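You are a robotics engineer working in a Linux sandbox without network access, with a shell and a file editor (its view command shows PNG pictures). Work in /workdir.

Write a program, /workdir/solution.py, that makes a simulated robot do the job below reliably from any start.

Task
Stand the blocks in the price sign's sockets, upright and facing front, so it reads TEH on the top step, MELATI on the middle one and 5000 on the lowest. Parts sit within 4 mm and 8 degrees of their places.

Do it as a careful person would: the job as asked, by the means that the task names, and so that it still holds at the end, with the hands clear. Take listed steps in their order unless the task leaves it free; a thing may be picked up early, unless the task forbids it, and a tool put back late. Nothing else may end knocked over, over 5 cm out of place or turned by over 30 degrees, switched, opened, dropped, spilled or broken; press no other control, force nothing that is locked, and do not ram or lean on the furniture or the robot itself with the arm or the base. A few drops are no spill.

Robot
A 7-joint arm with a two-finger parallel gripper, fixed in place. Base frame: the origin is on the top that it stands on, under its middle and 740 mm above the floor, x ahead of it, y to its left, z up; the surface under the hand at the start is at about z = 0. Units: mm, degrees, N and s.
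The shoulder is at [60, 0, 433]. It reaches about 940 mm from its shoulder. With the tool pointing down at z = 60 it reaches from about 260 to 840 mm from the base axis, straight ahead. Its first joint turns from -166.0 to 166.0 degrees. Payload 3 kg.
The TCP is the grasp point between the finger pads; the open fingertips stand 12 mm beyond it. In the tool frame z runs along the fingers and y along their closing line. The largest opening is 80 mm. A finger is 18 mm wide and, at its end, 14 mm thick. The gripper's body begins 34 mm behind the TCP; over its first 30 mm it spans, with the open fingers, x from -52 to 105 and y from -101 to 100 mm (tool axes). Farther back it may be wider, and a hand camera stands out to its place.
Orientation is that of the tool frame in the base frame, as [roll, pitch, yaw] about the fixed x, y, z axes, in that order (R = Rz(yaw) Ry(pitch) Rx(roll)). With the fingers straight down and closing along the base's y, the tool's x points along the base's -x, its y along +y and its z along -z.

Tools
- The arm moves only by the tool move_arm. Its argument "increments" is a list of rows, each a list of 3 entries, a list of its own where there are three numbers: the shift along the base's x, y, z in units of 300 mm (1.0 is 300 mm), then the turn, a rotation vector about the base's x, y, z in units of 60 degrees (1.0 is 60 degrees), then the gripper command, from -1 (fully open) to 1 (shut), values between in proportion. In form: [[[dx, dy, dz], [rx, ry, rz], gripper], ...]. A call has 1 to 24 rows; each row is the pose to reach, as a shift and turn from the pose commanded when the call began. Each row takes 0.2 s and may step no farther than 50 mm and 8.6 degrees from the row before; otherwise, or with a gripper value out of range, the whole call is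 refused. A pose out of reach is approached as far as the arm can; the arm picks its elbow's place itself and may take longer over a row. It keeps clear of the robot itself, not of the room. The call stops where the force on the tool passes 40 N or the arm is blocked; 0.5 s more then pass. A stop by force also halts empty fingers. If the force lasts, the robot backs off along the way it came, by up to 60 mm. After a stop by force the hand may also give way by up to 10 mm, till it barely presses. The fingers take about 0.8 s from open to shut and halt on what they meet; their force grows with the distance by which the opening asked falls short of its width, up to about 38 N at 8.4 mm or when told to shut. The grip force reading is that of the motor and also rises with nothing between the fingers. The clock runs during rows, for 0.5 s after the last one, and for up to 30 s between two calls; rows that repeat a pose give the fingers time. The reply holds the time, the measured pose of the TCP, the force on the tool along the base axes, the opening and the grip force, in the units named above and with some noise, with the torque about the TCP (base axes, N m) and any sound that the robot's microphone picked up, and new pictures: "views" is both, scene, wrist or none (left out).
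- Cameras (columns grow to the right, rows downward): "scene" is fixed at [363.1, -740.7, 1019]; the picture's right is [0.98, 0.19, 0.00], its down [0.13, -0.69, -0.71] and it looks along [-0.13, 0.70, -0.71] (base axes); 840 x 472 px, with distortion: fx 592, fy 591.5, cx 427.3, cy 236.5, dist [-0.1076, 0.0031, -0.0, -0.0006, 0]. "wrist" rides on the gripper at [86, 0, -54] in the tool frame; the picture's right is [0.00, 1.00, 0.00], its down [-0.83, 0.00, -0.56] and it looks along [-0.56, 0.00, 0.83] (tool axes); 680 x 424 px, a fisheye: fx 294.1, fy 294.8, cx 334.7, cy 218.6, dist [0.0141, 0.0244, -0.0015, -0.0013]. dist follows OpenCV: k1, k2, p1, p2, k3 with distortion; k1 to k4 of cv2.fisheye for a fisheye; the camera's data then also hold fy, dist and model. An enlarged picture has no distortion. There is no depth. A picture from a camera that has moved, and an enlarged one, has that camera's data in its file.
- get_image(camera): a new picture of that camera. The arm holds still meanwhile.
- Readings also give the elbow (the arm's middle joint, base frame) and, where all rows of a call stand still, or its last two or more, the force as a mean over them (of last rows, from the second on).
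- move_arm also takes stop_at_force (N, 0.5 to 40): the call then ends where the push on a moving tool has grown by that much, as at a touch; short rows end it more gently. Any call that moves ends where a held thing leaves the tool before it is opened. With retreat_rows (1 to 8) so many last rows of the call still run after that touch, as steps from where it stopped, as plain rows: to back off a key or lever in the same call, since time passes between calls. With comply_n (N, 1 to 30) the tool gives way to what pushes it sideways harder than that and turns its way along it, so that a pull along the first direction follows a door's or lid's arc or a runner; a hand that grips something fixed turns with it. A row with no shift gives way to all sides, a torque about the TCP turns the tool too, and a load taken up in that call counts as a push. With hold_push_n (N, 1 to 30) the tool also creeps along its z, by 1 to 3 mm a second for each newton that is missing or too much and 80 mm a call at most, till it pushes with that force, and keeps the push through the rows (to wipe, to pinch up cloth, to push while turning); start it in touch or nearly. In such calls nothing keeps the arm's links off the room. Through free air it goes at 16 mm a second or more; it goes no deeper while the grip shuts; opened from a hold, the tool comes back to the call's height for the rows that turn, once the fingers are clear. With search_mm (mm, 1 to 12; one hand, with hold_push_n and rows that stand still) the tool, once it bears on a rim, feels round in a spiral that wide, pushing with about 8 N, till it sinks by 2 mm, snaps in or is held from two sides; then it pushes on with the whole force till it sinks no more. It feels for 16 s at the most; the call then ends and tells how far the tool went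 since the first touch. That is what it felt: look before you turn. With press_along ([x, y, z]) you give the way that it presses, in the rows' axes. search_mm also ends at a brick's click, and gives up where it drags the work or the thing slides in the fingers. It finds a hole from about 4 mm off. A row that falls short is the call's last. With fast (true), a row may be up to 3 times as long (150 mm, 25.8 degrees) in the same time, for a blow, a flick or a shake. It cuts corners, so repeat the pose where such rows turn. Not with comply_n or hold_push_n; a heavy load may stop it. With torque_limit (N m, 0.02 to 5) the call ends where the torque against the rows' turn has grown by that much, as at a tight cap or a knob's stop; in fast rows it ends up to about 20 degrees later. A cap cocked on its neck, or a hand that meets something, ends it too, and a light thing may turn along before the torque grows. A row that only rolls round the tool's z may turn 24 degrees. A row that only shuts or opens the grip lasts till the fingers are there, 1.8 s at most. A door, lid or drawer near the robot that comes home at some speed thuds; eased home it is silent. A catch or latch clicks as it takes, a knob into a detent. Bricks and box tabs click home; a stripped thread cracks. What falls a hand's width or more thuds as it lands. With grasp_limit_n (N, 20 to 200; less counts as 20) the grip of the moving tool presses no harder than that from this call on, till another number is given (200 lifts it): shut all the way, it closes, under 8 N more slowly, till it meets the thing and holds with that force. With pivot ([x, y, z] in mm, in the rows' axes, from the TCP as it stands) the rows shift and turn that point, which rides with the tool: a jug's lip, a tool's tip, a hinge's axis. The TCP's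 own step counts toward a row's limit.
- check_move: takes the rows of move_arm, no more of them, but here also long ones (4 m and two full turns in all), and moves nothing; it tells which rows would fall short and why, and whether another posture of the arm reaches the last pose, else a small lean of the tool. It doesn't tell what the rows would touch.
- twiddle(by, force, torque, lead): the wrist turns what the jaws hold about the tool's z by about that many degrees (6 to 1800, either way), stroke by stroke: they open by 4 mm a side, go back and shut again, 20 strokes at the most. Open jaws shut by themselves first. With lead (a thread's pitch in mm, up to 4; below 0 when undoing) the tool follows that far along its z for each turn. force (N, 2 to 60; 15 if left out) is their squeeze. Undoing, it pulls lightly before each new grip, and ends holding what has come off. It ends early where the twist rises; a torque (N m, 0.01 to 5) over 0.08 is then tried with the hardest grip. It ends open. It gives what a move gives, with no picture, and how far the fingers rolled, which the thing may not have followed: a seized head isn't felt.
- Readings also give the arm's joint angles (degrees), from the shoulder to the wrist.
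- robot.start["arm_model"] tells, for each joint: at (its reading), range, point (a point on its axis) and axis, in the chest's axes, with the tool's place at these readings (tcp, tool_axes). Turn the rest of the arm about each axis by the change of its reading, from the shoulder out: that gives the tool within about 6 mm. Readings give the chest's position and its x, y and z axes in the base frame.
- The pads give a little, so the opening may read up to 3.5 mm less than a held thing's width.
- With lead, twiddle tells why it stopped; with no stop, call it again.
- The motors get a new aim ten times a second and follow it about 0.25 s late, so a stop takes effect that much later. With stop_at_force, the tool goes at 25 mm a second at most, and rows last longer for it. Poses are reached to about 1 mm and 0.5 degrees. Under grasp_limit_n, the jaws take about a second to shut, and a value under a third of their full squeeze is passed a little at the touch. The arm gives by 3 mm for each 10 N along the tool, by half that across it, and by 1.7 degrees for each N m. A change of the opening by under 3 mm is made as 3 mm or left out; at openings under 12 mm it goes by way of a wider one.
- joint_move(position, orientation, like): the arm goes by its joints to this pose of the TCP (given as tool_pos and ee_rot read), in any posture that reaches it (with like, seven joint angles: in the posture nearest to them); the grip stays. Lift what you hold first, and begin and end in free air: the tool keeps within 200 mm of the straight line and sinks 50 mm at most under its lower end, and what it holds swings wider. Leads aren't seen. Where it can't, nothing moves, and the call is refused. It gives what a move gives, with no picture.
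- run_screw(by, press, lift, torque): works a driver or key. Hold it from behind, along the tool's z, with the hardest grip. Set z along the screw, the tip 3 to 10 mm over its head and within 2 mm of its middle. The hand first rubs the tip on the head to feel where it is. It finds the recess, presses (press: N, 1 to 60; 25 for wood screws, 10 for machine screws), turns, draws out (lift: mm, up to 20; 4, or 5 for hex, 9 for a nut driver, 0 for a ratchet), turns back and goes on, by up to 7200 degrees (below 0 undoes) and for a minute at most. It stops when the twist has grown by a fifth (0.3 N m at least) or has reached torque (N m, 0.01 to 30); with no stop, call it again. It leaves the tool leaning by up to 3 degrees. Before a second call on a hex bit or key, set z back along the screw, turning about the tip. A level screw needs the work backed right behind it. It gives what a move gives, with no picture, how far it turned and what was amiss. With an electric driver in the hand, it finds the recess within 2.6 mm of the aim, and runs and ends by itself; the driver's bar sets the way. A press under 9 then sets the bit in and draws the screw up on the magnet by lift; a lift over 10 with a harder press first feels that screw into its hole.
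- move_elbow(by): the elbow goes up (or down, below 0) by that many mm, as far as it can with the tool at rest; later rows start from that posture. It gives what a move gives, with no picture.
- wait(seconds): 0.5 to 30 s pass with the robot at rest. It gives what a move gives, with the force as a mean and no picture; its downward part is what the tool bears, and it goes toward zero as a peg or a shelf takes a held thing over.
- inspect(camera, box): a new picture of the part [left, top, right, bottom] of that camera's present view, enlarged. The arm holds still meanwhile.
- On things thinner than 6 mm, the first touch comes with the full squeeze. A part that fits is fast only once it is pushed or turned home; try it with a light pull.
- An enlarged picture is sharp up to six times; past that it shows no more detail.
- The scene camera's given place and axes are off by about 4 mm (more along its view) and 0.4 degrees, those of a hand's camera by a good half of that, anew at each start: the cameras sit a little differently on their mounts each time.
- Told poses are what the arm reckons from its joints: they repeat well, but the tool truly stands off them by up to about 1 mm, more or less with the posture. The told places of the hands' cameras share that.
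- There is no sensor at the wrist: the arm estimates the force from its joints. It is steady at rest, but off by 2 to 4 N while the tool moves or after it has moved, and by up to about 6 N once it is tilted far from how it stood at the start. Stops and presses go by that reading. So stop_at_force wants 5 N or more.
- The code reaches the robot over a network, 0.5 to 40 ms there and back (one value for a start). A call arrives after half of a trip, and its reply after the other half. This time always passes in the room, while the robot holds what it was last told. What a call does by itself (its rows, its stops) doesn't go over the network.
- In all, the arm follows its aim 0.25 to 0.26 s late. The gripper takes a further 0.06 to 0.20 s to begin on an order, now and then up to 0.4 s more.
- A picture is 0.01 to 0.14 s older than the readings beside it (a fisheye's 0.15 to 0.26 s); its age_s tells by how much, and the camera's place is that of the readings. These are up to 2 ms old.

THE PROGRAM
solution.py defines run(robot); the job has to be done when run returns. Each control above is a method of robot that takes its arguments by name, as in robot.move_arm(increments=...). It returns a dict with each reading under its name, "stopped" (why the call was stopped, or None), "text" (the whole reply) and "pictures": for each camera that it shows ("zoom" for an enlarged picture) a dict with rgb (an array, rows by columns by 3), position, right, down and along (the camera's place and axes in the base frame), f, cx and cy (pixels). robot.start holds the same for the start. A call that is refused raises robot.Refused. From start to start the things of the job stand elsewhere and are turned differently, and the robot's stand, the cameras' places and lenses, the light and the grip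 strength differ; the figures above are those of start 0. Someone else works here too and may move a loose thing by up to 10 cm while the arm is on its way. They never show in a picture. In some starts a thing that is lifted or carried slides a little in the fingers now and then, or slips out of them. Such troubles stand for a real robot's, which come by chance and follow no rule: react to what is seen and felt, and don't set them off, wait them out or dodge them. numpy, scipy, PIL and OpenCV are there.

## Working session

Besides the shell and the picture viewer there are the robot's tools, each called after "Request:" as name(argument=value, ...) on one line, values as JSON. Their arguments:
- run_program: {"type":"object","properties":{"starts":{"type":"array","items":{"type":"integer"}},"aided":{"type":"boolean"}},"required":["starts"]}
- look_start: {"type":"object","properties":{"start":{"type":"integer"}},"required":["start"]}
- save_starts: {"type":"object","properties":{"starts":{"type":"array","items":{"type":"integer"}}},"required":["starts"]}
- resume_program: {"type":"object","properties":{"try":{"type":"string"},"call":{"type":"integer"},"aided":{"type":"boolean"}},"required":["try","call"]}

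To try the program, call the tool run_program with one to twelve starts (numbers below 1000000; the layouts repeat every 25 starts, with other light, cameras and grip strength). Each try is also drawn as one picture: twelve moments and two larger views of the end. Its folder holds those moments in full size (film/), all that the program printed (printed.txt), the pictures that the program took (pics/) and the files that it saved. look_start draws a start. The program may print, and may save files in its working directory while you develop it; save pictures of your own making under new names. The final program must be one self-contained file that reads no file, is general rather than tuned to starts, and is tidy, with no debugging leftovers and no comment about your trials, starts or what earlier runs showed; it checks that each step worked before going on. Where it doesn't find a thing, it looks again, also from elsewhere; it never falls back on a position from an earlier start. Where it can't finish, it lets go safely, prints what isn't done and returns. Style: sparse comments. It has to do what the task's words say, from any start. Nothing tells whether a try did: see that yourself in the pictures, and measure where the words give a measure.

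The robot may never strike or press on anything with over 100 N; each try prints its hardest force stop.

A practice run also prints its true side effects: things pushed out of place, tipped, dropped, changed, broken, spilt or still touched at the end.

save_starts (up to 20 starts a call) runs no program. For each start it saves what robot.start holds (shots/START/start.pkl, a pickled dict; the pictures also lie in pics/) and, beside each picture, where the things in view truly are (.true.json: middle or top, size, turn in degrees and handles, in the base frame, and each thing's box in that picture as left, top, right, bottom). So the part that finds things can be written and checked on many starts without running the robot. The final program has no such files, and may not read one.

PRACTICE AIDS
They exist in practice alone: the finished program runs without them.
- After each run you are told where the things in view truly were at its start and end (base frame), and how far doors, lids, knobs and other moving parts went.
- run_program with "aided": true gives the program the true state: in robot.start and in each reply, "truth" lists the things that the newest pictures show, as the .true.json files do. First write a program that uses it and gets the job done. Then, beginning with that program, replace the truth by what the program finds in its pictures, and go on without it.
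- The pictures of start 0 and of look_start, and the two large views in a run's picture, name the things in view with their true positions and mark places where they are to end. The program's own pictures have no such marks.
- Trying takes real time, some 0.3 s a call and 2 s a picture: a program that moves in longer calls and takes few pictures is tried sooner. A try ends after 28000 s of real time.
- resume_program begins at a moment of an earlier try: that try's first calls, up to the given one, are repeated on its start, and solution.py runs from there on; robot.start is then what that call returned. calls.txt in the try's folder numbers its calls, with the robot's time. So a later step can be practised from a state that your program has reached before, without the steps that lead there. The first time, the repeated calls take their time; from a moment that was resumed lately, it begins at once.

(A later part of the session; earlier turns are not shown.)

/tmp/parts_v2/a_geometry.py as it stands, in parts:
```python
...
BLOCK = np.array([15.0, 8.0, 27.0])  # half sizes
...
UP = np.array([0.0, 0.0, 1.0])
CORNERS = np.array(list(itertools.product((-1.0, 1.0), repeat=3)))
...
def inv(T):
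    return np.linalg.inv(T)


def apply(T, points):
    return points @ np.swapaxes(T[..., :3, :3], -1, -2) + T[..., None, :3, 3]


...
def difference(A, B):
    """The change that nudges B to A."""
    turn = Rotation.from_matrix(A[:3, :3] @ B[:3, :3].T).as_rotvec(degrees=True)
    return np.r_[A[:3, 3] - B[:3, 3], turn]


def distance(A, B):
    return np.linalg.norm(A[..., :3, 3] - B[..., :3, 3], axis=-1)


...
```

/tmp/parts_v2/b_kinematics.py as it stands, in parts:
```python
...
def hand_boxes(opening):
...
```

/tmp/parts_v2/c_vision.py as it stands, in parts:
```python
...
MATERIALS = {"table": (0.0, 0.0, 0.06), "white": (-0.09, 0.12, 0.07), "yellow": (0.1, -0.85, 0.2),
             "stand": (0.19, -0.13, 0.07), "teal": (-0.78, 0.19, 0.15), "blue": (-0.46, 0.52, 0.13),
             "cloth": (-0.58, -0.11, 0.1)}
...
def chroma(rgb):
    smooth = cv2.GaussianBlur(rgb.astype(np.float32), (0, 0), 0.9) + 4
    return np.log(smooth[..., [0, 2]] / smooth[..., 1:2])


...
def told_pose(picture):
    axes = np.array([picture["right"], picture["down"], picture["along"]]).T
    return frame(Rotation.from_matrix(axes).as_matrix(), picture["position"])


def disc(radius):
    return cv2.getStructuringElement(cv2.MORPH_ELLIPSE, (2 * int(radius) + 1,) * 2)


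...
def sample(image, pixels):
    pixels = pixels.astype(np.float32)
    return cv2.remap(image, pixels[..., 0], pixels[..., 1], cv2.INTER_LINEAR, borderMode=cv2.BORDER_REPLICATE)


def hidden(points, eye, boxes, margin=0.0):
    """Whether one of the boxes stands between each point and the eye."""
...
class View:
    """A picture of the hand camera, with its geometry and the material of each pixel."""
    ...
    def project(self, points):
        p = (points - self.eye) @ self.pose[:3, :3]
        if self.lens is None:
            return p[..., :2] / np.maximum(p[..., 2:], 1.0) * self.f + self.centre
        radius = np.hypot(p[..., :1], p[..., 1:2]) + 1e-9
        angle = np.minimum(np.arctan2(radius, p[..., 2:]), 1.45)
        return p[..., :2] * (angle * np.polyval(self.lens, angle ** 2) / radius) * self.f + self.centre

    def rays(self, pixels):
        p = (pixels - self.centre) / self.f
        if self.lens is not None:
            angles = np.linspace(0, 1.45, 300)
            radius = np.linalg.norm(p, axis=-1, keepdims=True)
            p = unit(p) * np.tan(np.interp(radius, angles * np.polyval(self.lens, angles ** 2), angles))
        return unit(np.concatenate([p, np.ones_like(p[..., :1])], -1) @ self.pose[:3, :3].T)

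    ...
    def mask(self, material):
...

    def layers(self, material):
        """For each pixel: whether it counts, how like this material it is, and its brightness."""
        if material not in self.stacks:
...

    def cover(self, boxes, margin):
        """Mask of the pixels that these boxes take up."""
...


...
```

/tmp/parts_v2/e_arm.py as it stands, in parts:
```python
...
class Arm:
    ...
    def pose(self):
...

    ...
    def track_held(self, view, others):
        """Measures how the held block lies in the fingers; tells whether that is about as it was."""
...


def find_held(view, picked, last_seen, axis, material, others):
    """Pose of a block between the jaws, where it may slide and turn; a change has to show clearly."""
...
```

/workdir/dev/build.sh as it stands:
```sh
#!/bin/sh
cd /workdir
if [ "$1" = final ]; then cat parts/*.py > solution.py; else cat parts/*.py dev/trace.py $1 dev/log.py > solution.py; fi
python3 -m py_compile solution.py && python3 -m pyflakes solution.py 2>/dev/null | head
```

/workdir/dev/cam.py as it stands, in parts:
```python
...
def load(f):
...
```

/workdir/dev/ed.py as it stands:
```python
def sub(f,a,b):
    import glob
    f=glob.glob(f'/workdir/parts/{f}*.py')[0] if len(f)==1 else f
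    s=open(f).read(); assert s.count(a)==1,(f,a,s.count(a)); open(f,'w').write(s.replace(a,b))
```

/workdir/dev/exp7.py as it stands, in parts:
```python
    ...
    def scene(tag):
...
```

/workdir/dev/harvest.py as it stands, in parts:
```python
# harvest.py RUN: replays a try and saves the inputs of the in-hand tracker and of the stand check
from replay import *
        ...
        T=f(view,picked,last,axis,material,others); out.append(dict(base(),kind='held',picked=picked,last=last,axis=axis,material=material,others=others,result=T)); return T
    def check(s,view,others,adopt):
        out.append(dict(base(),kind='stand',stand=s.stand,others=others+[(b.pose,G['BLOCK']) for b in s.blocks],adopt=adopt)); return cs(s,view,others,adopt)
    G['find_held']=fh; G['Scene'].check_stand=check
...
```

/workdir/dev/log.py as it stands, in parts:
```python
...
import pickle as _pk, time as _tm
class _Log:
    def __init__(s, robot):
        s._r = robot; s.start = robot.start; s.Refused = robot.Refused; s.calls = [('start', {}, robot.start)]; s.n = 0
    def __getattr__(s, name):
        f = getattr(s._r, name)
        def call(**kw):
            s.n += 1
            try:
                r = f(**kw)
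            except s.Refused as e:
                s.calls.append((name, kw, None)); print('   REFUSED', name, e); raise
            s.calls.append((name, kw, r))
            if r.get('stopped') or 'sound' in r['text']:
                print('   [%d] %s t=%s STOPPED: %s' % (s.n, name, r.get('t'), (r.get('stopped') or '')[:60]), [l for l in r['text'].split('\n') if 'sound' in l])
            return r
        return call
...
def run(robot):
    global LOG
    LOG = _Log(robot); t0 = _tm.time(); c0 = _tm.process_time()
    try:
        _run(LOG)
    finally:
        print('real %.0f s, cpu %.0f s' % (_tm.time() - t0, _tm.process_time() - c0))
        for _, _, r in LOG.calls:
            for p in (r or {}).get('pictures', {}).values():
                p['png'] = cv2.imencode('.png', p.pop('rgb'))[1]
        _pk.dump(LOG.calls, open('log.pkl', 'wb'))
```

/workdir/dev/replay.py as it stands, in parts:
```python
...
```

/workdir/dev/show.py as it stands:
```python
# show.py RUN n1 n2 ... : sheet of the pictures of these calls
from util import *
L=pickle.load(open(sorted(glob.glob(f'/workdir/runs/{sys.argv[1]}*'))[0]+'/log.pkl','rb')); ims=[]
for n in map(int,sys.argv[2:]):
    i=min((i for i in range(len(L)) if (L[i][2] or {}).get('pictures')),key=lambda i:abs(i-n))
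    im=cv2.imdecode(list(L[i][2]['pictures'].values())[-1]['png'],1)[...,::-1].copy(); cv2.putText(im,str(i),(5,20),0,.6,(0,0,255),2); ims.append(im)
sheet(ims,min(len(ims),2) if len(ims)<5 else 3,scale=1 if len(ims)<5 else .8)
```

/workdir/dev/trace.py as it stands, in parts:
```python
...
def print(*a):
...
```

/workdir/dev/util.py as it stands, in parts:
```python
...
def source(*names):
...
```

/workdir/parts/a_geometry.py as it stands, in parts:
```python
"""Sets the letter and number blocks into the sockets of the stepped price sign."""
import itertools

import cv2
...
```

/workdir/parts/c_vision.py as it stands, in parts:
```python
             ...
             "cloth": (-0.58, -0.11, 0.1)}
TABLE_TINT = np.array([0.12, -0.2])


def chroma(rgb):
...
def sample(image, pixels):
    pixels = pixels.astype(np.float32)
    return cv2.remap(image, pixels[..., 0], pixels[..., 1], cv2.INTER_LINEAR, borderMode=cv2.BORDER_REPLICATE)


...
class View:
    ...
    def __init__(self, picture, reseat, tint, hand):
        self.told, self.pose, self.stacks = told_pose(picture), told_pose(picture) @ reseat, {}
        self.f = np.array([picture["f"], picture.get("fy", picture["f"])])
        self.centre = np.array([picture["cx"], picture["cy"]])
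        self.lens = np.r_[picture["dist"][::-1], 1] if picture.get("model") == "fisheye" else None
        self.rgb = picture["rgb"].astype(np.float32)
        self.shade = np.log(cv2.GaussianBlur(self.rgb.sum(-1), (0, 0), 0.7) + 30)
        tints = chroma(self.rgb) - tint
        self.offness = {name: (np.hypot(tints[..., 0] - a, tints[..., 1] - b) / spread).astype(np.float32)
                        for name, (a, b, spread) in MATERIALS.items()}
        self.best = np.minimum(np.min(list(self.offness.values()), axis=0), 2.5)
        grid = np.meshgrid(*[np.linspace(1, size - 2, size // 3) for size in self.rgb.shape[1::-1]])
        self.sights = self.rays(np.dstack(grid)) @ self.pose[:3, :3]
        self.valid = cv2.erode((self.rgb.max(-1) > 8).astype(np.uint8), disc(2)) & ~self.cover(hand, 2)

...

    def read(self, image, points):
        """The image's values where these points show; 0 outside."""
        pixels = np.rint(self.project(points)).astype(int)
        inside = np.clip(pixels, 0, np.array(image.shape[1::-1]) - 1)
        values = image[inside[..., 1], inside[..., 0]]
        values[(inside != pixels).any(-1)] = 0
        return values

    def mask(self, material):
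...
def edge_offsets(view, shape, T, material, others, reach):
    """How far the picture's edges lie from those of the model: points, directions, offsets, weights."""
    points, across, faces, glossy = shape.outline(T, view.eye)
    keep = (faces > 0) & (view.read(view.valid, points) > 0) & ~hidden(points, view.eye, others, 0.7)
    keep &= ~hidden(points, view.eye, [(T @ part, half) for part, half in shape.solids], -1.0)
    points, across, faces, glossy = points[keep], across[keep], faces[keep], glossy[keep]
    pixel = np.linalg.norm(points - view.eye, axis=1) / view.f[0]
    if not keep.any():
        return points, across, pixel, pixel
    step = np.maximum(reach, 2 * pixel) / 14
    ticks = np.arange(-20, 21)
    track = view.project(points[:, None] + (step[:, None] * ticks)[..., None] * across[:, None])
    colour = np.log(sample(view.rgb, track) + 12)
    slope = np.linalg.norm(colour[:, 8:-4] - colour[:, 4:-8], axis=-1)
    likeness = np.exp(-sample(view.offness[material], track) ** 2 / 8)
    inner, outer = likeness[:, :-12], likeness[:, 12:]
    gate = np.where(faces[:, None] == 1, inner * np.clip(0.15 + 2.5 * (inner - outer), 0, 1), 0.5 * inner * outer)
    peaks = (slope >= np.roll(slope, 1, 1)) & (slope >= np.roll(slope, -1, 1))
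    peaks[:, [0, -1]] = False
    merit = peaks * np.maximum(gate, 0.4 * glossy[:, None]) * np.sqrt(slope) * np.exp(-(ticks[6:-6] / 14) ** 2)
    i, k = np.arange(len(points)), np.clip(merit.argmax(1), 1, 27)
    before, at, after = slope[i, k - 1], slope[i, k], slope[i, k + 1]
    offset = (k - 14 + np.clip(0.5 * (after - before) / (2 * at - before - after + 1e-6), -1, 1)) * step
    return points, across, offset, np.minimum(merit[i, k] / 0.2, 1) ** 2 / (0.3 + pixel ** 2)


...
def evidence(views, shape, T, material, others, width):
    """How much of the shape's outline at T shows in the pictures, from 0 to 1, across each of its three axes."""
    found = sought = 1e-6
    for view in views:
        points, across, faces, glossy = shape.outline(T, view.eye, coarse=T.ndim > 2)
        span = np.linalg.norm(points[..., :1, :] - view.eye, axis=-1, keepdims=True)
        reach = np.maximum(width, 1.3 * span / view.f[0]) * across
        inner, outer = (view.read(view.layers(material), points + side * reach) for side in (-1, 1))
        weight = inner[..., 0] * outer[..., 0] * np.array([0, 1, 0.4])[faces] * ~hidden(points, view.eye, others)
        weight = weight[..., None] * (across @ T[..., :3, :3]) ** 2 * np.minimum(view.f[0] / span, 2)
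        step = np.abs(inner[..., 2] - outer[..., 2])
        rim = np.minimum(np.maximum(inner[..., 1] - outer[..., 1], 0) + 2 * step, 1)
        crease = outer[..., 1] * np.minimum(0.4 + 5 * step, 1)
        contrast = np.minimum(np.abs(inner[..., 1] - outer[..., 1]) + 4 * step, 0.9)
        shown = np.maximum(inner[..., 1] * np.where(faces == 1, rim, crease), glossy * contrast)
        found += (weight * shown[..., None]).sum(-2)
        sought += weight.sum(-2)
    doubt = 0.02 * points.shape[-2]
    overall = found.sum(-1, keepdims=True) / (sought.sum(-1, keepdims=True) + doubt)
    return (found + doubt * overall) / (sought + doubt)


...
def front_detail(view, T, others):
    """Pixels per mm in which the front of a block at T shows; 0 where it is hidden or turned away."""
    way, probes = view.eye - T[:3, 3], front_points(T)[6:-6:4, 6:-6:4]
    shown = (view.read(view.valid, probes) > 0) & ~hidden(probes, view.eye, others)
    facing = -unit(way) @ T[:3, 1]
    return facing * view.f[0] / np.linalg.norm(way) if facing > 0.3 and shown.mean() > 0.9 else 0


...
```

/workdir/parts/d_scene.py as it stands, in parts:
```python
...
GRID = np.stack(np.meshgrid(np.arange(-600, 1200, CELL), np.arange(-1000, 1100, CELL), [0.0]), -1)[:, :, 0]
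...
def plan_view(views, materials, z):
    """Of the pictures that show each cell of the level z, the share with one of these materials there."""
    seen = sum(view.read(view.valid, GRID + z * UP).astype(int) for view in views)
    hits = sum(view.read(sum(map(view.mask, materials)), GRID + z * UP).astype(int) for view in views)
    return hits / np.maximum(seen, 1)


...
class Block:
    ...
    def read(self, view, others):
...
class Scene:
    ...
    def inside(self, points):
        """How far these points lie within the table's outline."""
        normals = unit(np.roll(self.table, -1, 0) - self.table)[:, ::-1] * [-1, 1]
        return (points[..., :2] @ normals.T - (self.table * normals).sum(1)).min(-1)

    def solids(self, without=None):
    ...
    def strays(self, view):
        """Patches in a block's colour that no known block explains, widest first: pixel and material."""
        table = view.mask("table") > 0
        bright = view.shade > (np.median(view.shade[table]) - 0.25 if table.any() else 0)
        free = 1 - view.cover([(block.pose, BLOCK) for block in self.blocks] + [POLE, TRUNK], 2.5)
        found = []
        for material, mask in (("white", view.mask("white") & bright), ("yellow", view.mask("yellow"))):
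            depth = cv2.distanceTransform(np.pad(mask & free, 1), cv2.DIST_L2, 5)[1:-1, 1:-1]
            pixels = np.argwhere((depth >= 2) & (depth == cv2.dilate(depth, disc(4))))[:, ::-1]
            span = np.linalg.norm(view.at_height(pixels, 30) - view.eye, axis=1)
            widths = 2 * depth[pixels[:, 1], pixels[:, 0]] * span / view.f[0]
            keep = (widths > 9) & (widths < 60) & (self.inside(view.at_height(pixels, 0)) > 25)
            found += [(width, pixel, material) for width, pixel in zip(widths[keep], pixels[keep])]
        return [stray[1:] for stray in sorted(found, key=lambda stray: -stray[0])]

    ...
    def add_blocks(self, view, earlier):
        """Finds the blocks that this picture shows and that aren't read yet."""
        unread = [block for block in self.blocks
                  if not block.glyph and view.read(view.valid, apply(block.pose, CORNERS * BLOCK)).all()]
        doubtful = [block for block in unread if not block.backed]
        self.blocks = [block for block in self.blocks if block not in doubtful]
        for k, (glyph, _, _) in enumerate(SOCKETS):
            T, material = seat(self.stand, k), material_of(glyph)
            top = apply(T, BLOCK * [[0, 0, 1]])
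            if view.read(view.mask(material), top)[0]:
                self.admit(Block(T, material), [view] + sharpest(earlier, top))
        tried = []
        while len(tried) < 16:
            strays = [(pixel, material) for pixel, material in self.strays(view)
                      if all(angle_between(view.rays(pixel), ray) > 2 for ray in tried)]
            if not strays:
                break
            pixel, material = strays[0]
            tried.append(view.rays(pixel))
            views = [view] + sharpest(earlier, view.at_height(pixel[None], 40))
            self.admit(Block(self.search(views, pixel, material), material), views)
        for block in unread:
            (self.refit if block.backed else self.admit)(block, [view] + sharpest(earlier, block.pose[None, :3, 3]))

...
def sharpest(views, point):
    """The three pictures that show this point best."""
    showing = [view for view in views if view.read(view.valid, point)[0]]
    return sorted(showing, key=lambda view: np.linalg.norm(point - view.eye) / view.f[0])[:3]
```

```bash
cd /workdir; ls -la runs/022_start103 | head -20; cat runs/022_start103/printed.txt; tail -22 runs/022_start103/trace.txt | cut -c1-200; tail -5 runs/022_start103/calls.txt | cut -c1-250; uptime; ps aux --sort=-%cpu | head -5 | cut -c1-160
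```

```text
total 1528
drwxr-xr-x  4 agent agent    4096 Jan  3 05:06 .
drwxr-xr-x 36 agent agent    4096 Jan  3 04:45 ..
-rw-r--r--  1 agent agent    5009 Jan  1  1970 calls.txt
drwxr-xr-x  2 agent agent    4096 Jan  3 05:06 film
-rw-r--r--  1 agent agent 1438012 Jan  1  1970 film.png
drwxr-xr-x  2 agent agent    4096 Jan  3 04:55 pics
-rw-r--r--  1 agent agent      57 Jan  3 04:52 printed.txt
-rw-r--r--  1 agent agent   80728 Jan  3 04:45 solution.py
-rw-r--r--  1 agent agent   10936 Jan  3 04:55 trace.txt
Looking again: the block has slipped out of the fingers.
[209] let_go block off [-0.1  0.2  0.2  0.2  0.   0.1] force [-0.3, 0.8, 3.7] press False
[212]   stand [ 0.4 -0.4 -0.1] ev [0.89, 0.87, 0.94]
[212]   refit A True [ 0.3  1.3 -0.   0.   0.   0. ] ev [0.98, 0.95, 0.98]
[212] pick t=415 T [343. 487.  31.] cost 48 y [ 0.  0. 15.] tilt 10 play 16 q [ 63.  27.  -2. 117.  -4.  45. -21.] rest None
[215]   refit T True [-0.2 -0.5  0.   0.   0.  -1.1] ev [0.99, 1.0, 0.97]
[220]   held True vs picked [-0.  0. -0.  0. -0. -0.] ev [0.89, 0.98, 0.87]
[220]   stand [-0.8  2.6  0.1] ev [0.71, 0.81, 0.81]
[222]   held True vs picked [ 0.  0. -0.  0.  0. -0.] ev [1.0, 1.0, 0.99]
[222]   stand [0. 0. 0.] ev [0.58, 0.75, 0.78]
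[224] let_go block off [-0.4 -0.4 -0.  -0.  -0.   0.1] force [0.1, -1.4, 7.2] press False
[227]   stand [-0.6 -0.3 -0.1] ev [0.67, 0.86, 0.67]
[227]   refit T True [ 0.  -0.7 -0.   0.   0.   0.3] ev [0.98, 0.97, 0.96]
[227] pick t=447 I [348.  38.  37.] cost 85 y [ 0.  0. 15.] tilt 5 play 16 q [  27.   12.  -31.  148. -150.  -24.   57.] rest None
[230]   refit I True [ 1.2 -0.5 -5.7 -5.2  1.   0.8] ev [0.99, 1.0, 0.98]
[236]   held True vs picked [ 0.  0. -0. -0.  0. -0.] ev [0.66, 1.0, 0.79]
[236]   stand [1.  0.3 0.1] ev [0.96, 0.85, 0.87]
[238]   held True vs picked [ 0.  0.  0. -0.  0. -0.] ev [0.99, 1.0, 1.0]
[238]   stand [0. 0. 0.] ev [0.94, 0.74, 0.86]
[240] let_go block off [ 0.1 -0.3 -0.3 -0.1 -0.   0.1] force [1.4, -0.2, 5.6] press False
[243]   stand [-0.3  0.3 -0.1] ev [0.92, 0.82, 0.76]
[243]   refit I True [ 1.  -0.8 -0.   0.  -0.   0.2] ev [0.99, 1.0, 0.98]
[243] pick t=478 T [264.  30.  31.] cost 107 x [0. 0. 8.] tilt 10 play 16 q [  55.   18.  -56.  155. -149.  -29.  -33.] rest None
238 474.2 s move_arm
239 476.0 s move_arm
240 477.5 s move_arm
241 478.2 s move_arm
242 481.6 s move_arm
 05:26:21 up 18:37,  0 users,  load average: 0.00, 0.32, 2.65
USER       PID %CPU %MEM    VSZ   RSS TTY      STAT START   TIME COMMAND
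root         1  0.2  0.3  66128 13788 ?        S<Ll Jan02   2:31 /process_api --firecracker-init --addr 0.0.0.0:2024 --max-ws-buffer-size 32768 --block-local-co
root      6271  0.1  0.0      0     0 ?        I    05:05   0:02 [kdamond.0]
root        51  0.1  0.0      0     0 ?        S    Jan02   1:53 [kswapd0]
```

```bash
cd /workdir; python3 dev/sum.py 022_ | cut -c1-190
```

```text
===== 022_start100 refused 7 looks 6 surveys 2
The sign reads TEH MELATI 5000.
real 1279 s, cpu 114 s
least evidence refit/stand/held [0.88, 0.66, 0.66]
===== 022_start101 refused 2 looks 26 surveys 6
   after [146] pick t=294 I [337.  46.  31.] cost 80 y [ 0.  0. 15.] tilt 0 play 16 q [  51.   16.  -50.  148. -150.  -
Looking again: the block has slipped out of the fingers.
[194] pick t=383 A [254. -14.  31.] cost 125 x [ 0.   6.5 21. ] tilt 40 play 16 q [ 20.  -4. -23. 165.  -5.  59.   0.] rest [ 60. 480.  27.] y0.0 up[0.0, 0.0, 1.0]
   after [194] pick t=383 A [254. -14.  31.] cost 125 x [ 0.   6.5 21. ] tilt 40 play 16 q [ 20.  -4. -23. 165.  -5.  5
Looking again: the block has slipped out of the fingers.
[275] pick t=522 A [ 62. 537.   8.] cost 181 x [  0. -11.   8.] tilt 30 play 16 q [  84.   38.    5.  102.    0.   71. -174.] rest [ 60. 480.  27.] y-45.0 up[0.0, 0.0, 1.0]
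   after [341] pick t=674 H [335. 104.  31.] cost 76 y [ 0.  0. 15.] tilt 10 play 16 q [131.  41. -94. 168.  84.  49.  
Looking again: the block has slipped out of the fingers.
The sign reads TEH MELATI 5000.
real 1597 s, cpu 173 s
least evidence refit/stand/held [0.71, 0.55, 0.52]
===== 022_start103 refused 2 looks 10 surveys 2
[81] pick t=160 0 [273. -83.  31.] cost 87 y [0. 0. 8.] tilt 10 play 16 q [ -11.   12.  -27.  154. -149.  -25.   18.] rest [ 60. 480.  27.] y45.0 up[0.0, 0.0, 1.0]
[113] let_go block off [ 0.2  0.3  4.7 -0.  -0.   0.2] force [-0.4, 1.3, -0.5] press True
   after [152] pick t=296 L [278. 668.  31.] cost 19 y [ 0.  0. 15.] tilt 0 play 16 q [ 72.  44.   0.  89.  -0.  47. -1
Looking again: the block has slipped out of the fingers.
[230]   refit I True [ 1.2 -0.5 -5.7 -5.2  1.   0.8] ev [0.99, 1.0, 0.98]
least evidence refit/stand/held [0.78, 0.58, 0.54]
===== 022_start104 refused 4 looks 5 surveys 2
[65] pick t=131 0 [ 196. -181.   31.] cost 109 x [ 0.   6.5 21. ] tilt 30 play 16 q [-39.  -7. -12. 166.  -8.  51.  -3.] rest [400. 340.  27.] y-45.0 up[0.0, 0.0, 1.0]
[99]   refit M True [-4.1 -1.5  0.  -0.   0.  -0.1] ev [0.99, 1.0, 0.97]
[160] feel_for_hole z 96.8
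[161]   feel_for_hole -> z 88.2
[176] feel_for_hole z 96.7
[177]   feel_for_hole -> z 87.6
[226]   held False vs picked [  2.3   0.5  -0.4  -0.  -13.5  -0. ] ev [0.71, 0.96, 0.68]
[228]   held False vs picked [ 0.  0.  0. -0. -0.  0.] ev [0.98, 0.96, 0.95]
[230]   held False vs picked [  2.4   0.7  -0.8  -0.  -13.8  -0. ] ev [0.7, 0.96, 0.68]
[232]   held False vs picked [-0.  0. -0.  0.  0.  0.] ev [0.99, 0.98, 0.98]
The sign reads TEH MELATI 5000.
real 1360 s, cpu 114 s
least evidence refit/stand/held [0.71, 0.51, 0.55]
===== 022_start105 refused 5 looks 14 surveys 4
[68] pick t=140 0 [ 200. -171.   31.] cost 113 x [ 0.   6.5 21. ] tilt 30 play 16 q [-37.  -7. -11. 167.  -8.  50.  -3.] rest [380. 360.  27.] y-45.0 up[0.0, 0.0, 1.0]
   after [68] pick t=140 0 [ 200. -171.   31.] cost 113 x [ 0.   6.5 21. ] tilt 30 play 16 q [-37.  -7. -11. 167.  -8. 
Looking again: the block has slipped out of the fingers.
      None 0.76 [ 181.  -155.7   21.3] y54.0 up[0.81, -0.58, 0.07] k=None
[98] pick t=194 A [ 236. -125.   31.] cost 105 y [-6.  0. 15.] tilt 10 play 16 q [-32.   6.  18. 159. 149. -22. -36.] rest [380. 360.  27.] y-45.0 up[0.0, 0.0, 1.0]
[118] pick t=264 None [ 181. -156.   21.] cost 173 x [ 0. 11. 21.] tilt 6 play 16 q [-44.   4.  15. 165. 144. -10.  42.] rest [ 500. -240.    8.] y90.0 up[1.0, -0.0, 0.0]
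[136] pick t=317 None [ 498. -240.    8.] cost 177 x [ 0.  9. 15.] tilt 20 play 16 q [ -38.   28.   13.  120.  -18.   52. -192.] rest [ 500. -240.   27.] y135.0 up[0.0, 0.0, 1
[155] pick t=358 0 [ 499. -241.   27.] cost 172 x [ 0. 11. -8.] tilt 60 play 16 q [-50.  26.   4. 130.  74.  62.  27.] rest [ 500. -240.    8.] y-45.0 up[-0.71, -0.71, 0.0]
[170] pick t=392 0 [ 500. -240.    8.] cost 172 x [ 0. 11. 15.] tilt 50 play 16 q [-43.  25.   1. 132.  73.  53.  30.] rest [ 500. -240.   27.] y-45.0 up[0.0, 0.0, 1.0]
   after [299] pick t=672 T [272. -80.  31.] cost 79 y [0. 0. 8.] tilt 10 play 16 q [ -28.    6.  -16.  161. -140.  -18
Looking again: the block has slipped out of the fingers.
The sign reads TEH MELATI 5000.
real 1682 s, cpu 186 s
least evidence refit/stand/held [0.7, 0.64, 0.33]
===== 022_start106 refused 8 looks 7 surveys 2
      None 0.76 [ 131.6 -116.   134. ] y-92.8 up[-0.56, -0.02, 0.83] k=None
[47]   refit 0 True [ 2.1  0.3 -5.6 -0.3  1.3  0.5] ev [0.98, 0.94, 0.94]
The sign reads TEH MELATI 5000.
real 1273 s, cpu 115 s
least evidence refit/stand/held [0.6, 0.66, 0.66]
```

```bash
cd /workdir/dev; grep -n "offness\|\.best\|\.shade\|view\.rgb\|self\.rgb\|layers\|sights" ../parts/*.py | cut -c1-170; sed -n '/\[218\]/,/\[240\]/p' ../runs/022_start104/trace.txt | cut -c1-170; grep -n "pick t" ../runs/022_start104/trace.txt | tail -3 | cut -c1-170; python3 show.py 022_start104 226 228 230 232
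```

```text
../parts/c_vision.py:64:        self.rgb = picture["rgb"].astype(np.float32)
../parts/c_vision.py:65:        self.shade = np.log(cv2.GaussianBlur(self.rgb.sum(-1), (0, 0), 0.7) + 30)
../parts/c_vision.py:66:        tints = chroma(self.rgb) - tint
../parts/c_vision.py:67:        self.offness = {name: (np.hypot(tints[..., 0] - a, tints[..., 1] - b) / spread).astype(np.float32)
../parts/c_vision.py:69:        self.best = np.minimum(np.min(list(self.offness.values()), axis=0), 2.5)
../parts/c_vision.py:70:        grid = np.meshgrid(*[np.linspace(1, size - 2, size // 3) for size in self.rgb.shape[1::-1]])
../parts/c_vision.py:71:        self.sights = self.rays(np.dstack(grid)) @ self.pose[:3, :3]
../parts/c_vision.py:72:        self.valid = cv2.erode((self.rgb.max(-1) > 8).astype(np.uint8), disc(2)) & ~self.cover(hand, 2)
../parts/c_vision.py:107:        return (self.offness[material] <= self.best) & self.valid
../parts/c_vision.py:109:    def layers(self, material):
../parts/c_vision.py:112:            likeness = np.exp((self.best ** 2 - np.maximum(self.offness[material], self.best) ** 2) / 4)
../parts/c_vision.py:113:            self.stacks[material] = np.dstack([self.valid, likeness, self.shade])
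../parts/c_vision.py:118:        covered = hidden(self.eye + 2000 * self.sights @ self.pose[:3, :3].T, self.eye, boxes, margin)
../parts/c_vision.py:119:        return cv2.resize(covered.astype(np.uint8), self.rgb.shape[1::-1])
../parts/c_vision.py:184:    colour = np.log(sample(view.rgb, track) + 12)
../parts/c_vision.py:186:    likeness = np.exp(-sample(view.offness[material], track) ** 2 / 8)
../parts/c_vision.py:232:        inner, outer = (view.read(view.layers(material), points + side * reach) for side in (-1, 1))
../parts/c_vision.py:296:    ink = -np.log(sample(view.rgb, view.project(front_points(T)))[..., 1] + 10)
../parts/d_scene.py:157:        bright = view.shade > (np.median(view.shade[table]) - 0.25 if table.any() else 0)
../parts/e_arm.py:124:        pixels, size = view.project(points), np.array(view.rgb.shape[1::-1])
136:[217] pick t=426 E [ 261. -237.   31.] cost 52 y [0. 0. 8.] tilt 10 play 16 q [ -57.   -4.    9.  169.   34.   19. -129.] rest None
150:[241] pick t=473 E [400. 340.  27.] cost 8 y [ 0.  0. 15.] tilt 0 play 16 q [ 45.  14.  -0. 141.   0.  25. -45.] rest None
159:[257] pick t=504 H [ 375. -106.   31.] cost 16 y [ 0.  0. 15.] tilt 0 play 16 q [-16.  -3.  -2. 168.  -1.  15. -66.] rest None
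```

View /workdir/dev/t.png

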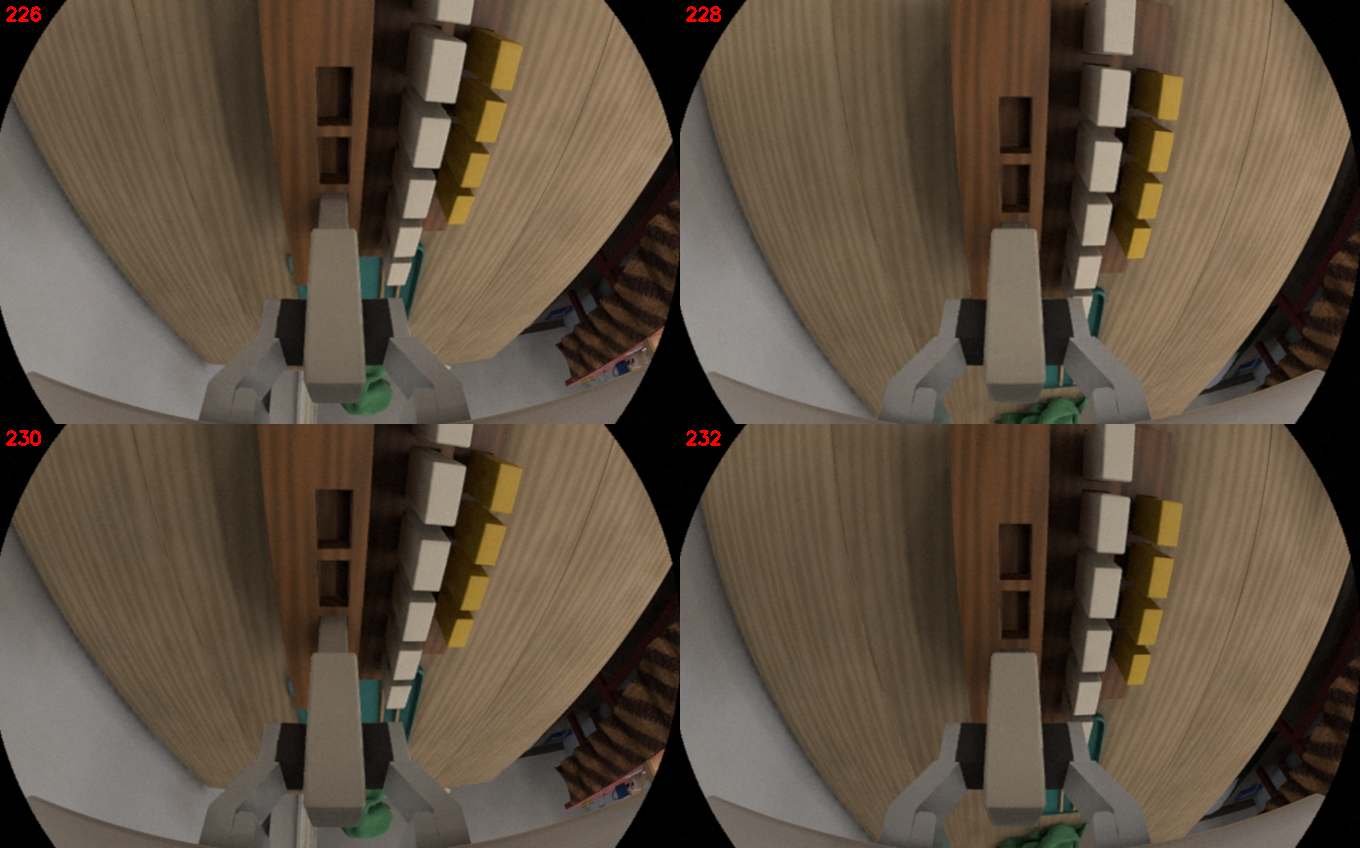

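```bash
cd /workdir/dev; python3 - <<'E'
from ed import sub
sub('c','''    pixels = pixels.astype(np.float32)
    return cv2.remap(image, pixels[..., 0], pixels[..., 1], cv2.INTER_LINEAR, borderMode=cv2.BORDER_REPLICATE)
''','''    return cv2.remap(image.astype(np.float32), pixels.astype(np.float32), None, cv2.INTER_LINEAR,
                     borderMode=cv2.BORDER_REPLICATE)
''')
sub('c','''        self.rgb = picture["rgb"].astype(np.float32)
        self.shade = np.log(cv2.GaussianBlur(self.rgb.sum(-1), (0, 0), 0.7) + 30)
        tints = chroma(self.rgb) - tint
        self.offness = {name: (np.hypot(tints[..., 0] - a, tints[..., 1] - b) / spread).astype(np.float32)
                        for name, (a, b, spread) in MATERIALS.items()}
        self.best = np.minimum(np.min(list(self.offness.values()), axis=0), 2.5)
        grid = np.meshgrid(*[np.linspace(1, size - 2, size // 3) for size in self.rgb.shape[1::-1]])
        self.sights = self.rays(np.dstack(grid)) @ self.pose[:3, :3]
''','''        self.rgb = picture["rgb"]
        self.shade = np.log(cv2.GaussianBlur(self.rgb.sum(-1, dtype=np.float32), (0, 0), 0.7) + 30).astype(np.float16)
        tints = chroma(self.rgb) - tint
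        self.offness = {name: cv2.convertScaleAbs(np.hypot(tints[..., 0] - a, tints[..., 1] - b), alpha=GRADES / spread)
                        for name, (a, b, spread) in MATERIALS.items()}
        self.best = np.min(list(self.offness.values()), axis=0).clip(0, int(2.5 * GRADES))
        grid = np.meshgrid(*[np.linspace(1, size - 2, size // 3) for size in self.rgb.shape[1::-1]])
        self.sights = (self.rays(np.dstack(grid)) @ self.pose[:3, :3]).astype(np.float32)
''')
sub('c',"TABLE_TINT = np.array([0.12, -0.2])\n","TABLE_TINT = np.array([0.12, -0.2])\nGRADES = 32  # per spread, in the bytes that tell how far a pixel is off a material\n")
sub('c','''    def read(self, image, points):
        """The image's values where these points show; 0 outside."""
        pixels = np.rint(self.project(points)).astype(int)
        inside = np.clip(pixels, 0, np.array(image.shape[1::-1]) - 1)
        values = image[inside[..., 1], inside[..., 0]]
        values[(inside != pixels).any(-1)] = 0
        return values
''','''    def locate(self, points):
        """Index of the pixel in which each point shows, and whether that pixel counts."""
        pixels = np.rint(self.project(points)).astype(int)
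        inside = np.clip(pixels, 0, np.array(self.valid.shape[::-1]) - 1)
        index = inside[..., 1], inside[..., 0]
        return index, self.valid[index] & (inside == pixels).all(-1)

    def shows(self, points, mask=None):
        index, counts = self.locate(points)
        return counts if mask is None else counts & mask[index]
''')
sub('c','''    def layers(self, material):
        """For each pixel: whether it counts, how like this material it is, and its brightness."""
        if material not in self.stacks:
            likeness = np.exp((self.best ** 2 - np.maximum(self.offness[material], self.best) ** 2) / 4)
            self.stacks[material] = np.dstack([self.valid, likeness, self.shade])
        return self.stacks[material]
''','''    def probe(self, points, material):
        """For each point: whether it shows, how like this material it is there, and how bright."""
        index, counts = self.locate(points)
        best, offness = self.best[index] / GRADES, self.offness[material][index] / GRADES
        return counts, np.exp((best ** 2 - np.maximum(offness, best) ** 2) / 4), self.shade[index].astype(float)
''')
sub('c',"self.told, self.pose, self.stacks = told_pose(picture), told_pose(picture) @ reseat, {}","self.told, self.pose = told_pose(picture), told_pose(picture) @ reseat")
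sub('c',"self.valid = cv2.erode((self.rgb.max(-1) > 8).astype(np.uint8), disc(2)) & ~self.cover(hand, 2)","self.valid = (cv2.erode(self.rgb.max(-1), disc(2)) > 8) & ~self.cover(hand, 2)")
sub('c',"return cv2.resize(covered.astype(np.uint8), self.rgb.shape[1::-1])","return cv2.resize(covered.astype(np.uint8), self.rgb.shape[1::-1]) > 0")
sub('c',"keep = (faces > 0) & (view.read(view.valid, points) > 0) & ~hidden","keep = (faces > 0) & view.shows(points) & ~hidden")
sub('c',"likeness = np.exp(-sample(view.offness[material], track) ** 2 / 8)","likeness = np.exp(-(sample(view.offness[material], track) / GRADES) ** 2 / 8)")
sub('c','''        inner, outer = (view.read(view.layers(material), points + side * reach) for side in (-1, 1))
        weight = inner[..., 0] * outer[..., 0] * np.array([0, 1, 0.4])[faces] * ~hidden(points, view.eye, others)
''','''        counts, (inner, outer), shades = view.probe(np.array([points - reach, points + reach]), material)
        weight = counts.all(0) * np.array([0, 1, 0.4])[faces] * ~hidden(points, view.eye, others)
''')
sub('c','''        step = np.abs(inner[..., 2] - outer[..., 2])
        rim = np.minimum(np.maximum(inner[..., 1] - outer[..., 1], 0) + 2 * step, 1)
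        crease = outer[..., 1] * np.minimum(0.4 + 5 * step, 1)
        contrast = np.minimum(np.abs(inner[..., 1] - outer[..., 1]) + 4 * step, 0.9)
        shown = np.maximum(inner[..., 1] * np.where(faces == 1, rim, crease), glossy * contrast)
''','''        step = np.abs(shades[0] - shades[1])
        rim = np.minimum(np.maximum(inner - outer, 0) + 2 * step, 1)
        crease = outer * np.minimum(0.4 + 5 * step, 1)
        contrast = np.minimum(np.abs(inner - outer) + 4 * step, 0.9)
        shown = np.maximum(inner * np.where(faces == 1, rim, crease), glossy * contrast)
''')
sub('c',"shown = (view.read(view.valid, probes) > 0) & ~hidden","shown = view.shows(probes) & ~hidden")
sub('d','''    seen = sum(view.read(view.valid, GRID + z * UP).astype(int) for view in views)
    hits = sum(view.read(sum(map(view.mask, materials)), GRID + z * UP).astype(int) for view in views)
''','''    seen = sum(view.shows(GRID + z * UP) for view in views)
    hits = sum(view.shows(GRID + z * UP, np.any([view.mask(name) for name in materials], 0)) for view in views)
''')
sub('d','table = view.mask("table") > 0','table = view.mask("table")')
sub('d',"free = 1 - view.cover(","free = ~view.cover(")
sub('d',"np.pad(mask & free, 1), cv2.DIST_L2","np.pad(mask & free, 1).astype(np.uint8), cv2.DIST_L2")
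sub('d',"view.read(view.valid, apply(block.pose, CORNERS * BLOCK)).all()","view.shows(apply(block.pose, CORNERS * BLOCK)).all()")
sub('d',"if view.read(view.mask(material), top)[0]:","if view.shows(top, view.mask(material))[0]:")
sub('d',"if view.read(view.valid, point)[0]]","if view.shows(point)[0]]")
sub('d','''        return (points[..., :2] @ normals.T - (self.table * normals).sum(1)).min(-1)''','''        return functools.reduce(np.minimum, ((points[..., :2] - p) @ n for p, n in zip(self.table, normals)))''')
sub('a',"import itertools\n","import functools\nimport itertools\n")
sub('log.py',"            s.calls.append((name, kw, r))\n","            s.calls.append((name, kw, _packed(r)))\n")
sub('log.py',"s.calls = [('start', {}, robot.start)]","s.calls = [('start', {}, _packed(robot.start))]")
sub('log.py',"class _Log:","""def _packed(r):
    return dict(r, pictures={k: dict({a: b for a, b in p.items() if a != 'rgb'}, png=cv2.imencode('.png', p['rgb'])[1]) for k, p in r.get('pictures', {}).items()})
class _Log:""")
sub('log.py',"""        for _, _, r in LOG.calls:
            for p in (r or {}).get('pictures', {}).values():
                p['png'] = cv2.imencode('.png', p.pop('rgb'))[1]
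""","")
sub('log.py',"print('real %.0f s, cpu %.0f s' % (_tm.time() - t0, _tm.process_time() - c0))","print('real %.0f s, cpu %.0f s, %d MB' % (_tm.time() - t0, _tm.process_time() - c0, __import__('resource').getrusage(0).ru_maxrss // 1024))")
sub('harvest.py',"def check(s,view,others,adopt):\n","def check(s,view,others,whole):\n        adopt=whole\n")
E
grep -n "\.read(" ../parts/*.py | cut -c1-140; (python3 harvest.py 022_start104 022_start105 022_start100 022_start106 > /tmp/h1.txt 2>&1 &); python3 mem.py 022_start101 200 new; python3 sv1.py sv_021*.pkl sv_020_start59.pkl; cat h5.py | head -40
```

```text
../parts/g_job.py:79:                block.read(view, scene.solids(block))
base (174, 174)
6 None plan_view (195, 209) 3
6 Scene find (196, 225) 3
12 Scene search (221, 245) 6
16 Scene search (239, 262) 9
22 Scene search (272, 288) 13
30 None find_held (271, 307) 14
ended AssertionError((170, 'joint_move', 'inspect')) 170
(277, 310)
021_start107 0 old 13 new 13 unread 0 11s +0[336. 663.  41.] -0[345. 674.  31.]
021_start107 163 old 13 new 13 unread 1 9s
021_start107 241 old 13 new 13 unread 1 7s
021_start107 281 old 13 new 13 unread 1 5s
021_start107 420 old 13 new 13 unread 1 3s
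021_start107 480 old 13 new 13 unread 0 2s
021_start107 550 old 13 new 13 unread 0 1s
021_start114 0 old 13 new 13 unread 0 10s
021_start114 261 old 13 new 13 unread 0 1s
021_start120 0 old 13 new 13 unread 1 18s
021_start120 280 old 13 new 13 unread 0 11s +M[455.  98.  73.] -M[453.  98.  78.]
021_start120 329 old 13 new 13 unread 0 7s
021_start120 475 old 13 new 13 unread 0 5s
021_start124 0 old 13 new 13 unread 0 9s
021_start124 24 old 13 new 13 unread 0 10s
021_start124 269 old 13 new 13 unread 0 2s
020_start59 0 old 13 new 13 unread 0 13s
020_start59 114 old 13 new 13 unread 0 22s
020_start59 176 old 13 new 13 unread 0 28s
020_start59 392 old 14 new 13 unread 0 21s -None[578. 122.  32.]
from h4 import *
D=loadh('held'); bad=[]; ims=[]
for d in D:
    v=hv(d); P_=d['picked']; F=find_held(v,P_,P_,d['axis'],d['material'],d['others'])
    e=difference(inv(d['tool'])@F,inv(d['tool'])@P_)
    if np.abs(e).max()>.01:
        print(d['id'],e.round(1),[evidence([v],HELD_SHAPE,T,d['material'],d['others'],.6).round(2) for T in (P_,F)]); ims.append(crop(v,[P_,F],str(d['id']),x=(285,375),k=2))
print(len(D),len(ims)); sheet(ims[:20],10)
```

```bash
cd /workdir/dev; cat /tmp/h1.txt; cat h4.py | head -30; sed -i 's/HELD_SHAPE/CLOSE_SHAPE/g' h4.py h5.py; python3 - <<'E'
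from ed import sub
sub('d',"if (np.abs(difference(level, T)) < 11).all():","if distance(level, T) < 25 and np.linalg.norm(difference(level, T)[3:]) < 14:")
E
python3 harvest3.py 022_start101 022_start105
```

```text
022_start104 285 286 75
022_start105 391 392 70
022_start100 257 258 65
022_start106 264 265 65
from h2 import *
exec(source('e'))
def loadh(kind):
    D=[d for f in sorted(glob.glob('hv_*.pkl')) for d in pickle.load(open(f,'rb')) if d['kind']==kind]
    for d in D: d['pic']['rgb']=cv2.imdecode(d['pic']['png'],1); d['id']=(d['run'][-2:],d['n'])
    return D
def crop(v,poses,label,k=3,x=(295,375),y=(190,410)):
    im=cv2.resize(np.clip(v.rgb[...,::-1]*1.4,0,255).astype(np.uint8),None,fx=k,fy=k,interpolation=cv2.INTER_CUBIC)
    for P_,c in zip(poses,((0,255,0),(0,0,255),(255,0,0))):
        p,a,f,_=BLOCK_SHAPE.outline(P_,v.eye)
        for u in v.project(p[f>0]): cv2.circle(im,tuple(np.rint((u+.5)*k-.5).astype(int).tolist()),1,c,-1)
    im=im[y[0]*k:y[1]*k,x[0]*k:x[1]*k].copy(); cv2.putText(im,label,(5,20),0,.6,(0,0,255),2); return im
if __name__=='__main__':
    D={d['id']:d for d in loadh('held')}
    keys=[('57',100),('57',103),('59',37),('59',41),('59',111),('59',226),('59',230),('71',31),('71',34),('71',38),('71',215),('73',37),('73',83),('73',91)]
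    sheet([crop(hv(D[k]),[D[k]['picked'],D[k]['result']],str(k),x=(285,375)) for k in keys],7)
022_start101 396 397 6
022_start105 391 392 4
```

```bash
cd /workdir/dev; grep -n "distance(level, T)" ../parts/d_scene.py; cat h2.py | head -20; cat > h6.py <<'E'
from util import *
exec(source('a','b','c','d','e'))
def hv(d):
    return View(dict(d['pic'],rgb=cv2.imdecode(d['pic']['png'],1)),d['reseat'],d['tint'],[(d['tool']@T,h) for T,h in hand_boxes(d['width'])[4:5]])
n=0
for f in sys.argv[1:]:
  for d in pickle.load(open(f,'rb')):
    if d['kind']!='held': continue
    out=[]; P_=d['picked']; n+=1
    for mask in (0,1):
        v=hv(d)
        if mask: v.valid&=~v.cover([b for b in d['others'] if (b[1]==BLOCK).all()],1.5)
        F=find_held(v,P_,P_,d['axis'],d['material'],d['others']); out.append(difference(inv(d['tool'])@F,inv(d['tool'])@P_).round(1))
    if np.abs(out).max()>.01: print(d['run'],d['n'],*out,flush=True)
print(n)
E
(OMP_NUM_THREADS=1 python3 sv1.py sv_*.pkl > /tmp/a.txt 2>&1 &); OMP_NUM_THREADS=1 python3 h6.py hv_*.pkl; awk 'NF>9 || $4!=13 || $6!=13' /tmp/a.txt; wc -l /tmp/a.txt
```

```text
185:        if distance(level, T) < 25 and np.linalg.norm(difference(level, T)[3:]) < 14:
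from vt import *
def load_held():
    D=pickle.load(open('held_018.pkl','rb'))
    for d in D: d['pic']['rgb']=cv2.imdecode(d['pic']['png'],1); d['run']='018'
    if not os.path.exists('held_aided.pkl'):
        FIX=pickle.load(open('fix.pkl','rb')); A=[]
        for run in RUNS[1:]:
            L=loadlog(run); tint,fix,S=FIX[run]
            for i,(n,kw,r) in enumerate(L):
                if r.get('tag')=='hover': hov=r; grip=None
                if n=='move_arm' and kw['increments']==[[[0,0,0],[0,0,0],1.0]]: grip=r
                if r.get('tag')=='over' and r['state']['grip_width']>8:
                    mat=material_of(SOCKETS[r['k']][0]); v=mk(hov,tint,fix)
                    B=fit([v],BLOCK_SHAPE,hov['block'],mat,[box([-2000,-2000,0],[2000,2000,13])],[4,4,0,0,0,4]); H=inv(toolpose(grip))@B
                    y=np.array([0,np.sign(H[1,1]),0]); z=unit(H[:3,2]*[1,0,1]); H=frame(np.array([np.cross(y,z),y,z]).T,H[:3,3]*[1,0,1])
                    A.append(dict(run=run[-2:],n=i,pic=list(r['pictures'].values())[0],reseat=fix,tint=tint,tool=toolpose(r['state']),picked=H,material=mat,width=r['state']['grip_width'],stand=S))
        pickle.dump(A,open('held_aided.pkl','wb'))
    return D+pickle.load(open('held_aided.pkl','rb'))
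def hv(d): return View(d['pic'],d['reseat'],d['tint'],[(d['tool']@B,h) for B,h in hand_boxes(d['width'])[4:5]])
if __name__=='__main__':
020_start57 100 [-2.8  0.1 -0.9  0.  -0.3 -0. ] [-2.8  0.1 -0.9  0.  -0.3 -0. ]
020_start59 226 [-2.8  0.2 -1.  -0.  -0.9 -0. ] [-2.8  0.2 -1.  -0.  -0.9 -0. ]
020_start59 228 [-1.9  0.4 -2.2 -0.  -1.4 -0. ] [-1.9  0.4 -2.2 -0.  -1.4 -0. ]
020_start59 230 [-2.1  0.1 -0.8  0.   1.5 -0. ] [0. 0. 0. 0. 0. 0.]
020_start59 233 [-2.7  0.2 -1.4 -0.  -0.7 -0. ] [-2.7  0.2 -1.4 -0.  -0.7 -0. ]
020_start59 235 [-2.6  0.3 -1.5 -0.  -0.9 -0. ] [-2.6  0.3 -1.5 -0.  -0.9 -0. ]
020_start59 237 [0. 0. 0. 0. 0. 0.] [-1.7  0.2 -1.1  0.   1.6 -0. ]
020_start59 270 [0. 0. 0. 0. 0. 0.] [-1.   0.1 -2.8  0.  -3.   0. ]
020_start71 34 [-1.4  0.3  2.6  0.   2.8  0. ] [-1.4  0.3  2.6  0.   2.8  0. ]
020_start71 152 [-3.8  0.1  1.2  0.  -2.1  0. ] [-3.8  0.1  1.2  0.  -2.1  0. ]
020_start71 215 [-2.4 -0.   0.8  0.  -0.2 -0. ] [0. 0. 0. 0. 0. 0.]
020_start71 217 [-3.4  0.2  0.8  0.  -1.  -0. ] [-2.2  0.2  0.2 -0.   0.3  0. ]
020_start73 83 [-1.3 -0.   1.2  0.  -4.2 -0. ] [-1.3 -0.   1.2  0.  -4.2 -0. ]
020_start73 91 [-2.1  0.1  0.8  0.  -2.9 -0. ] [-2.1  0.1  0.8  0.  -2.9 -0. ]
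020_start73 97 [-1.4  0.1  1.1  0.  -5.  -0. ] [-1.4  0.1  1.1  0.  -5.  -0. ]
020_start73 103 [-1.2  0.1  0.6  0.  -3.5 -0. ] [-1.2  0.1  0.6  0.  -3.5 -0. ]
020_start73 105 [-1.7  0.2  0.4  0.  -5.7 -0. ] [-1.7  0.2  0.4  0.  -5.7 -0. ]
022_start104 226 [  2.2   0.5  -0.4  -0.  -13.3  -0. ] [0. 0. 0. 0. 0. 0.]
022_start105 130 [-1.2 -0.2 -0.5  0.  -5.2 -0. ] [-1.2 -0.2 -0.5  0.  -5.2 -0. ]
022_start105 246 [0. 0. 0. 0. 0. 0.] [-3.9  0.4  0.2  0.   4.9 -0. ]
256
019_start52 58 old 13 new 13 unread 1 8s +None[274. -89.  31.] -T[275. -89.  31.]
020_start59 392 old 14 new 13 unread 0 20s -None[578. 122.  32.]
020_start73 126 old 13 new 13 unread 0 15s +0[359. 180.  34.] -0[361. 183.  31.]
020_start73 170 old 13 new 13 unread 0 13s +0[360. 179.  34.] -0[362. 182.  31.]
19 /tmp/a.txt
```

```bash
cd /workdir/dev; python3 - <<'E'
from ed import sub
sub('g','''            unmoved = arm.track_held(view, scene.solids())
''','''            unmoved = arm.track_held(view, scene.solids()) if low or self.attempts <= 2 else True
''')
E
sleep 330; awk 'NF>9 || $4!=13 || $6!=13' /tmp/a.txt; wc -l /tmp/a.txt
```

```text
019_start52 58 old 13 new 13 unread 1 8s +None[274. -89.  31.] -T[275. -89.  31.]
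020_start59 392 old 14 new 13 unread 0 20s -None[578. 122.  32.]
020_start73 126 old 13 new 13 unread 0 15s +0[359. 180.  34.] -0[361. 183.  31.]
020_start73 170 old 13 new 13 unread 0 13s +0[360. 179.  34.] -0[362. 182.  31.]
021_start120 280 old 13 new 13 unread 0 10s +M[455.  98.  73.] -M[453.  98.  78.]
022_start101 204 old 12 new 12 unread 0 6s
47 /tmp/a.txt
```

```bash
cd /workdir; dev/build.sh; rm -rf /tmp/parts_v3; cp -r parts /tmp/parts_v3
```

```text
(no output)
```

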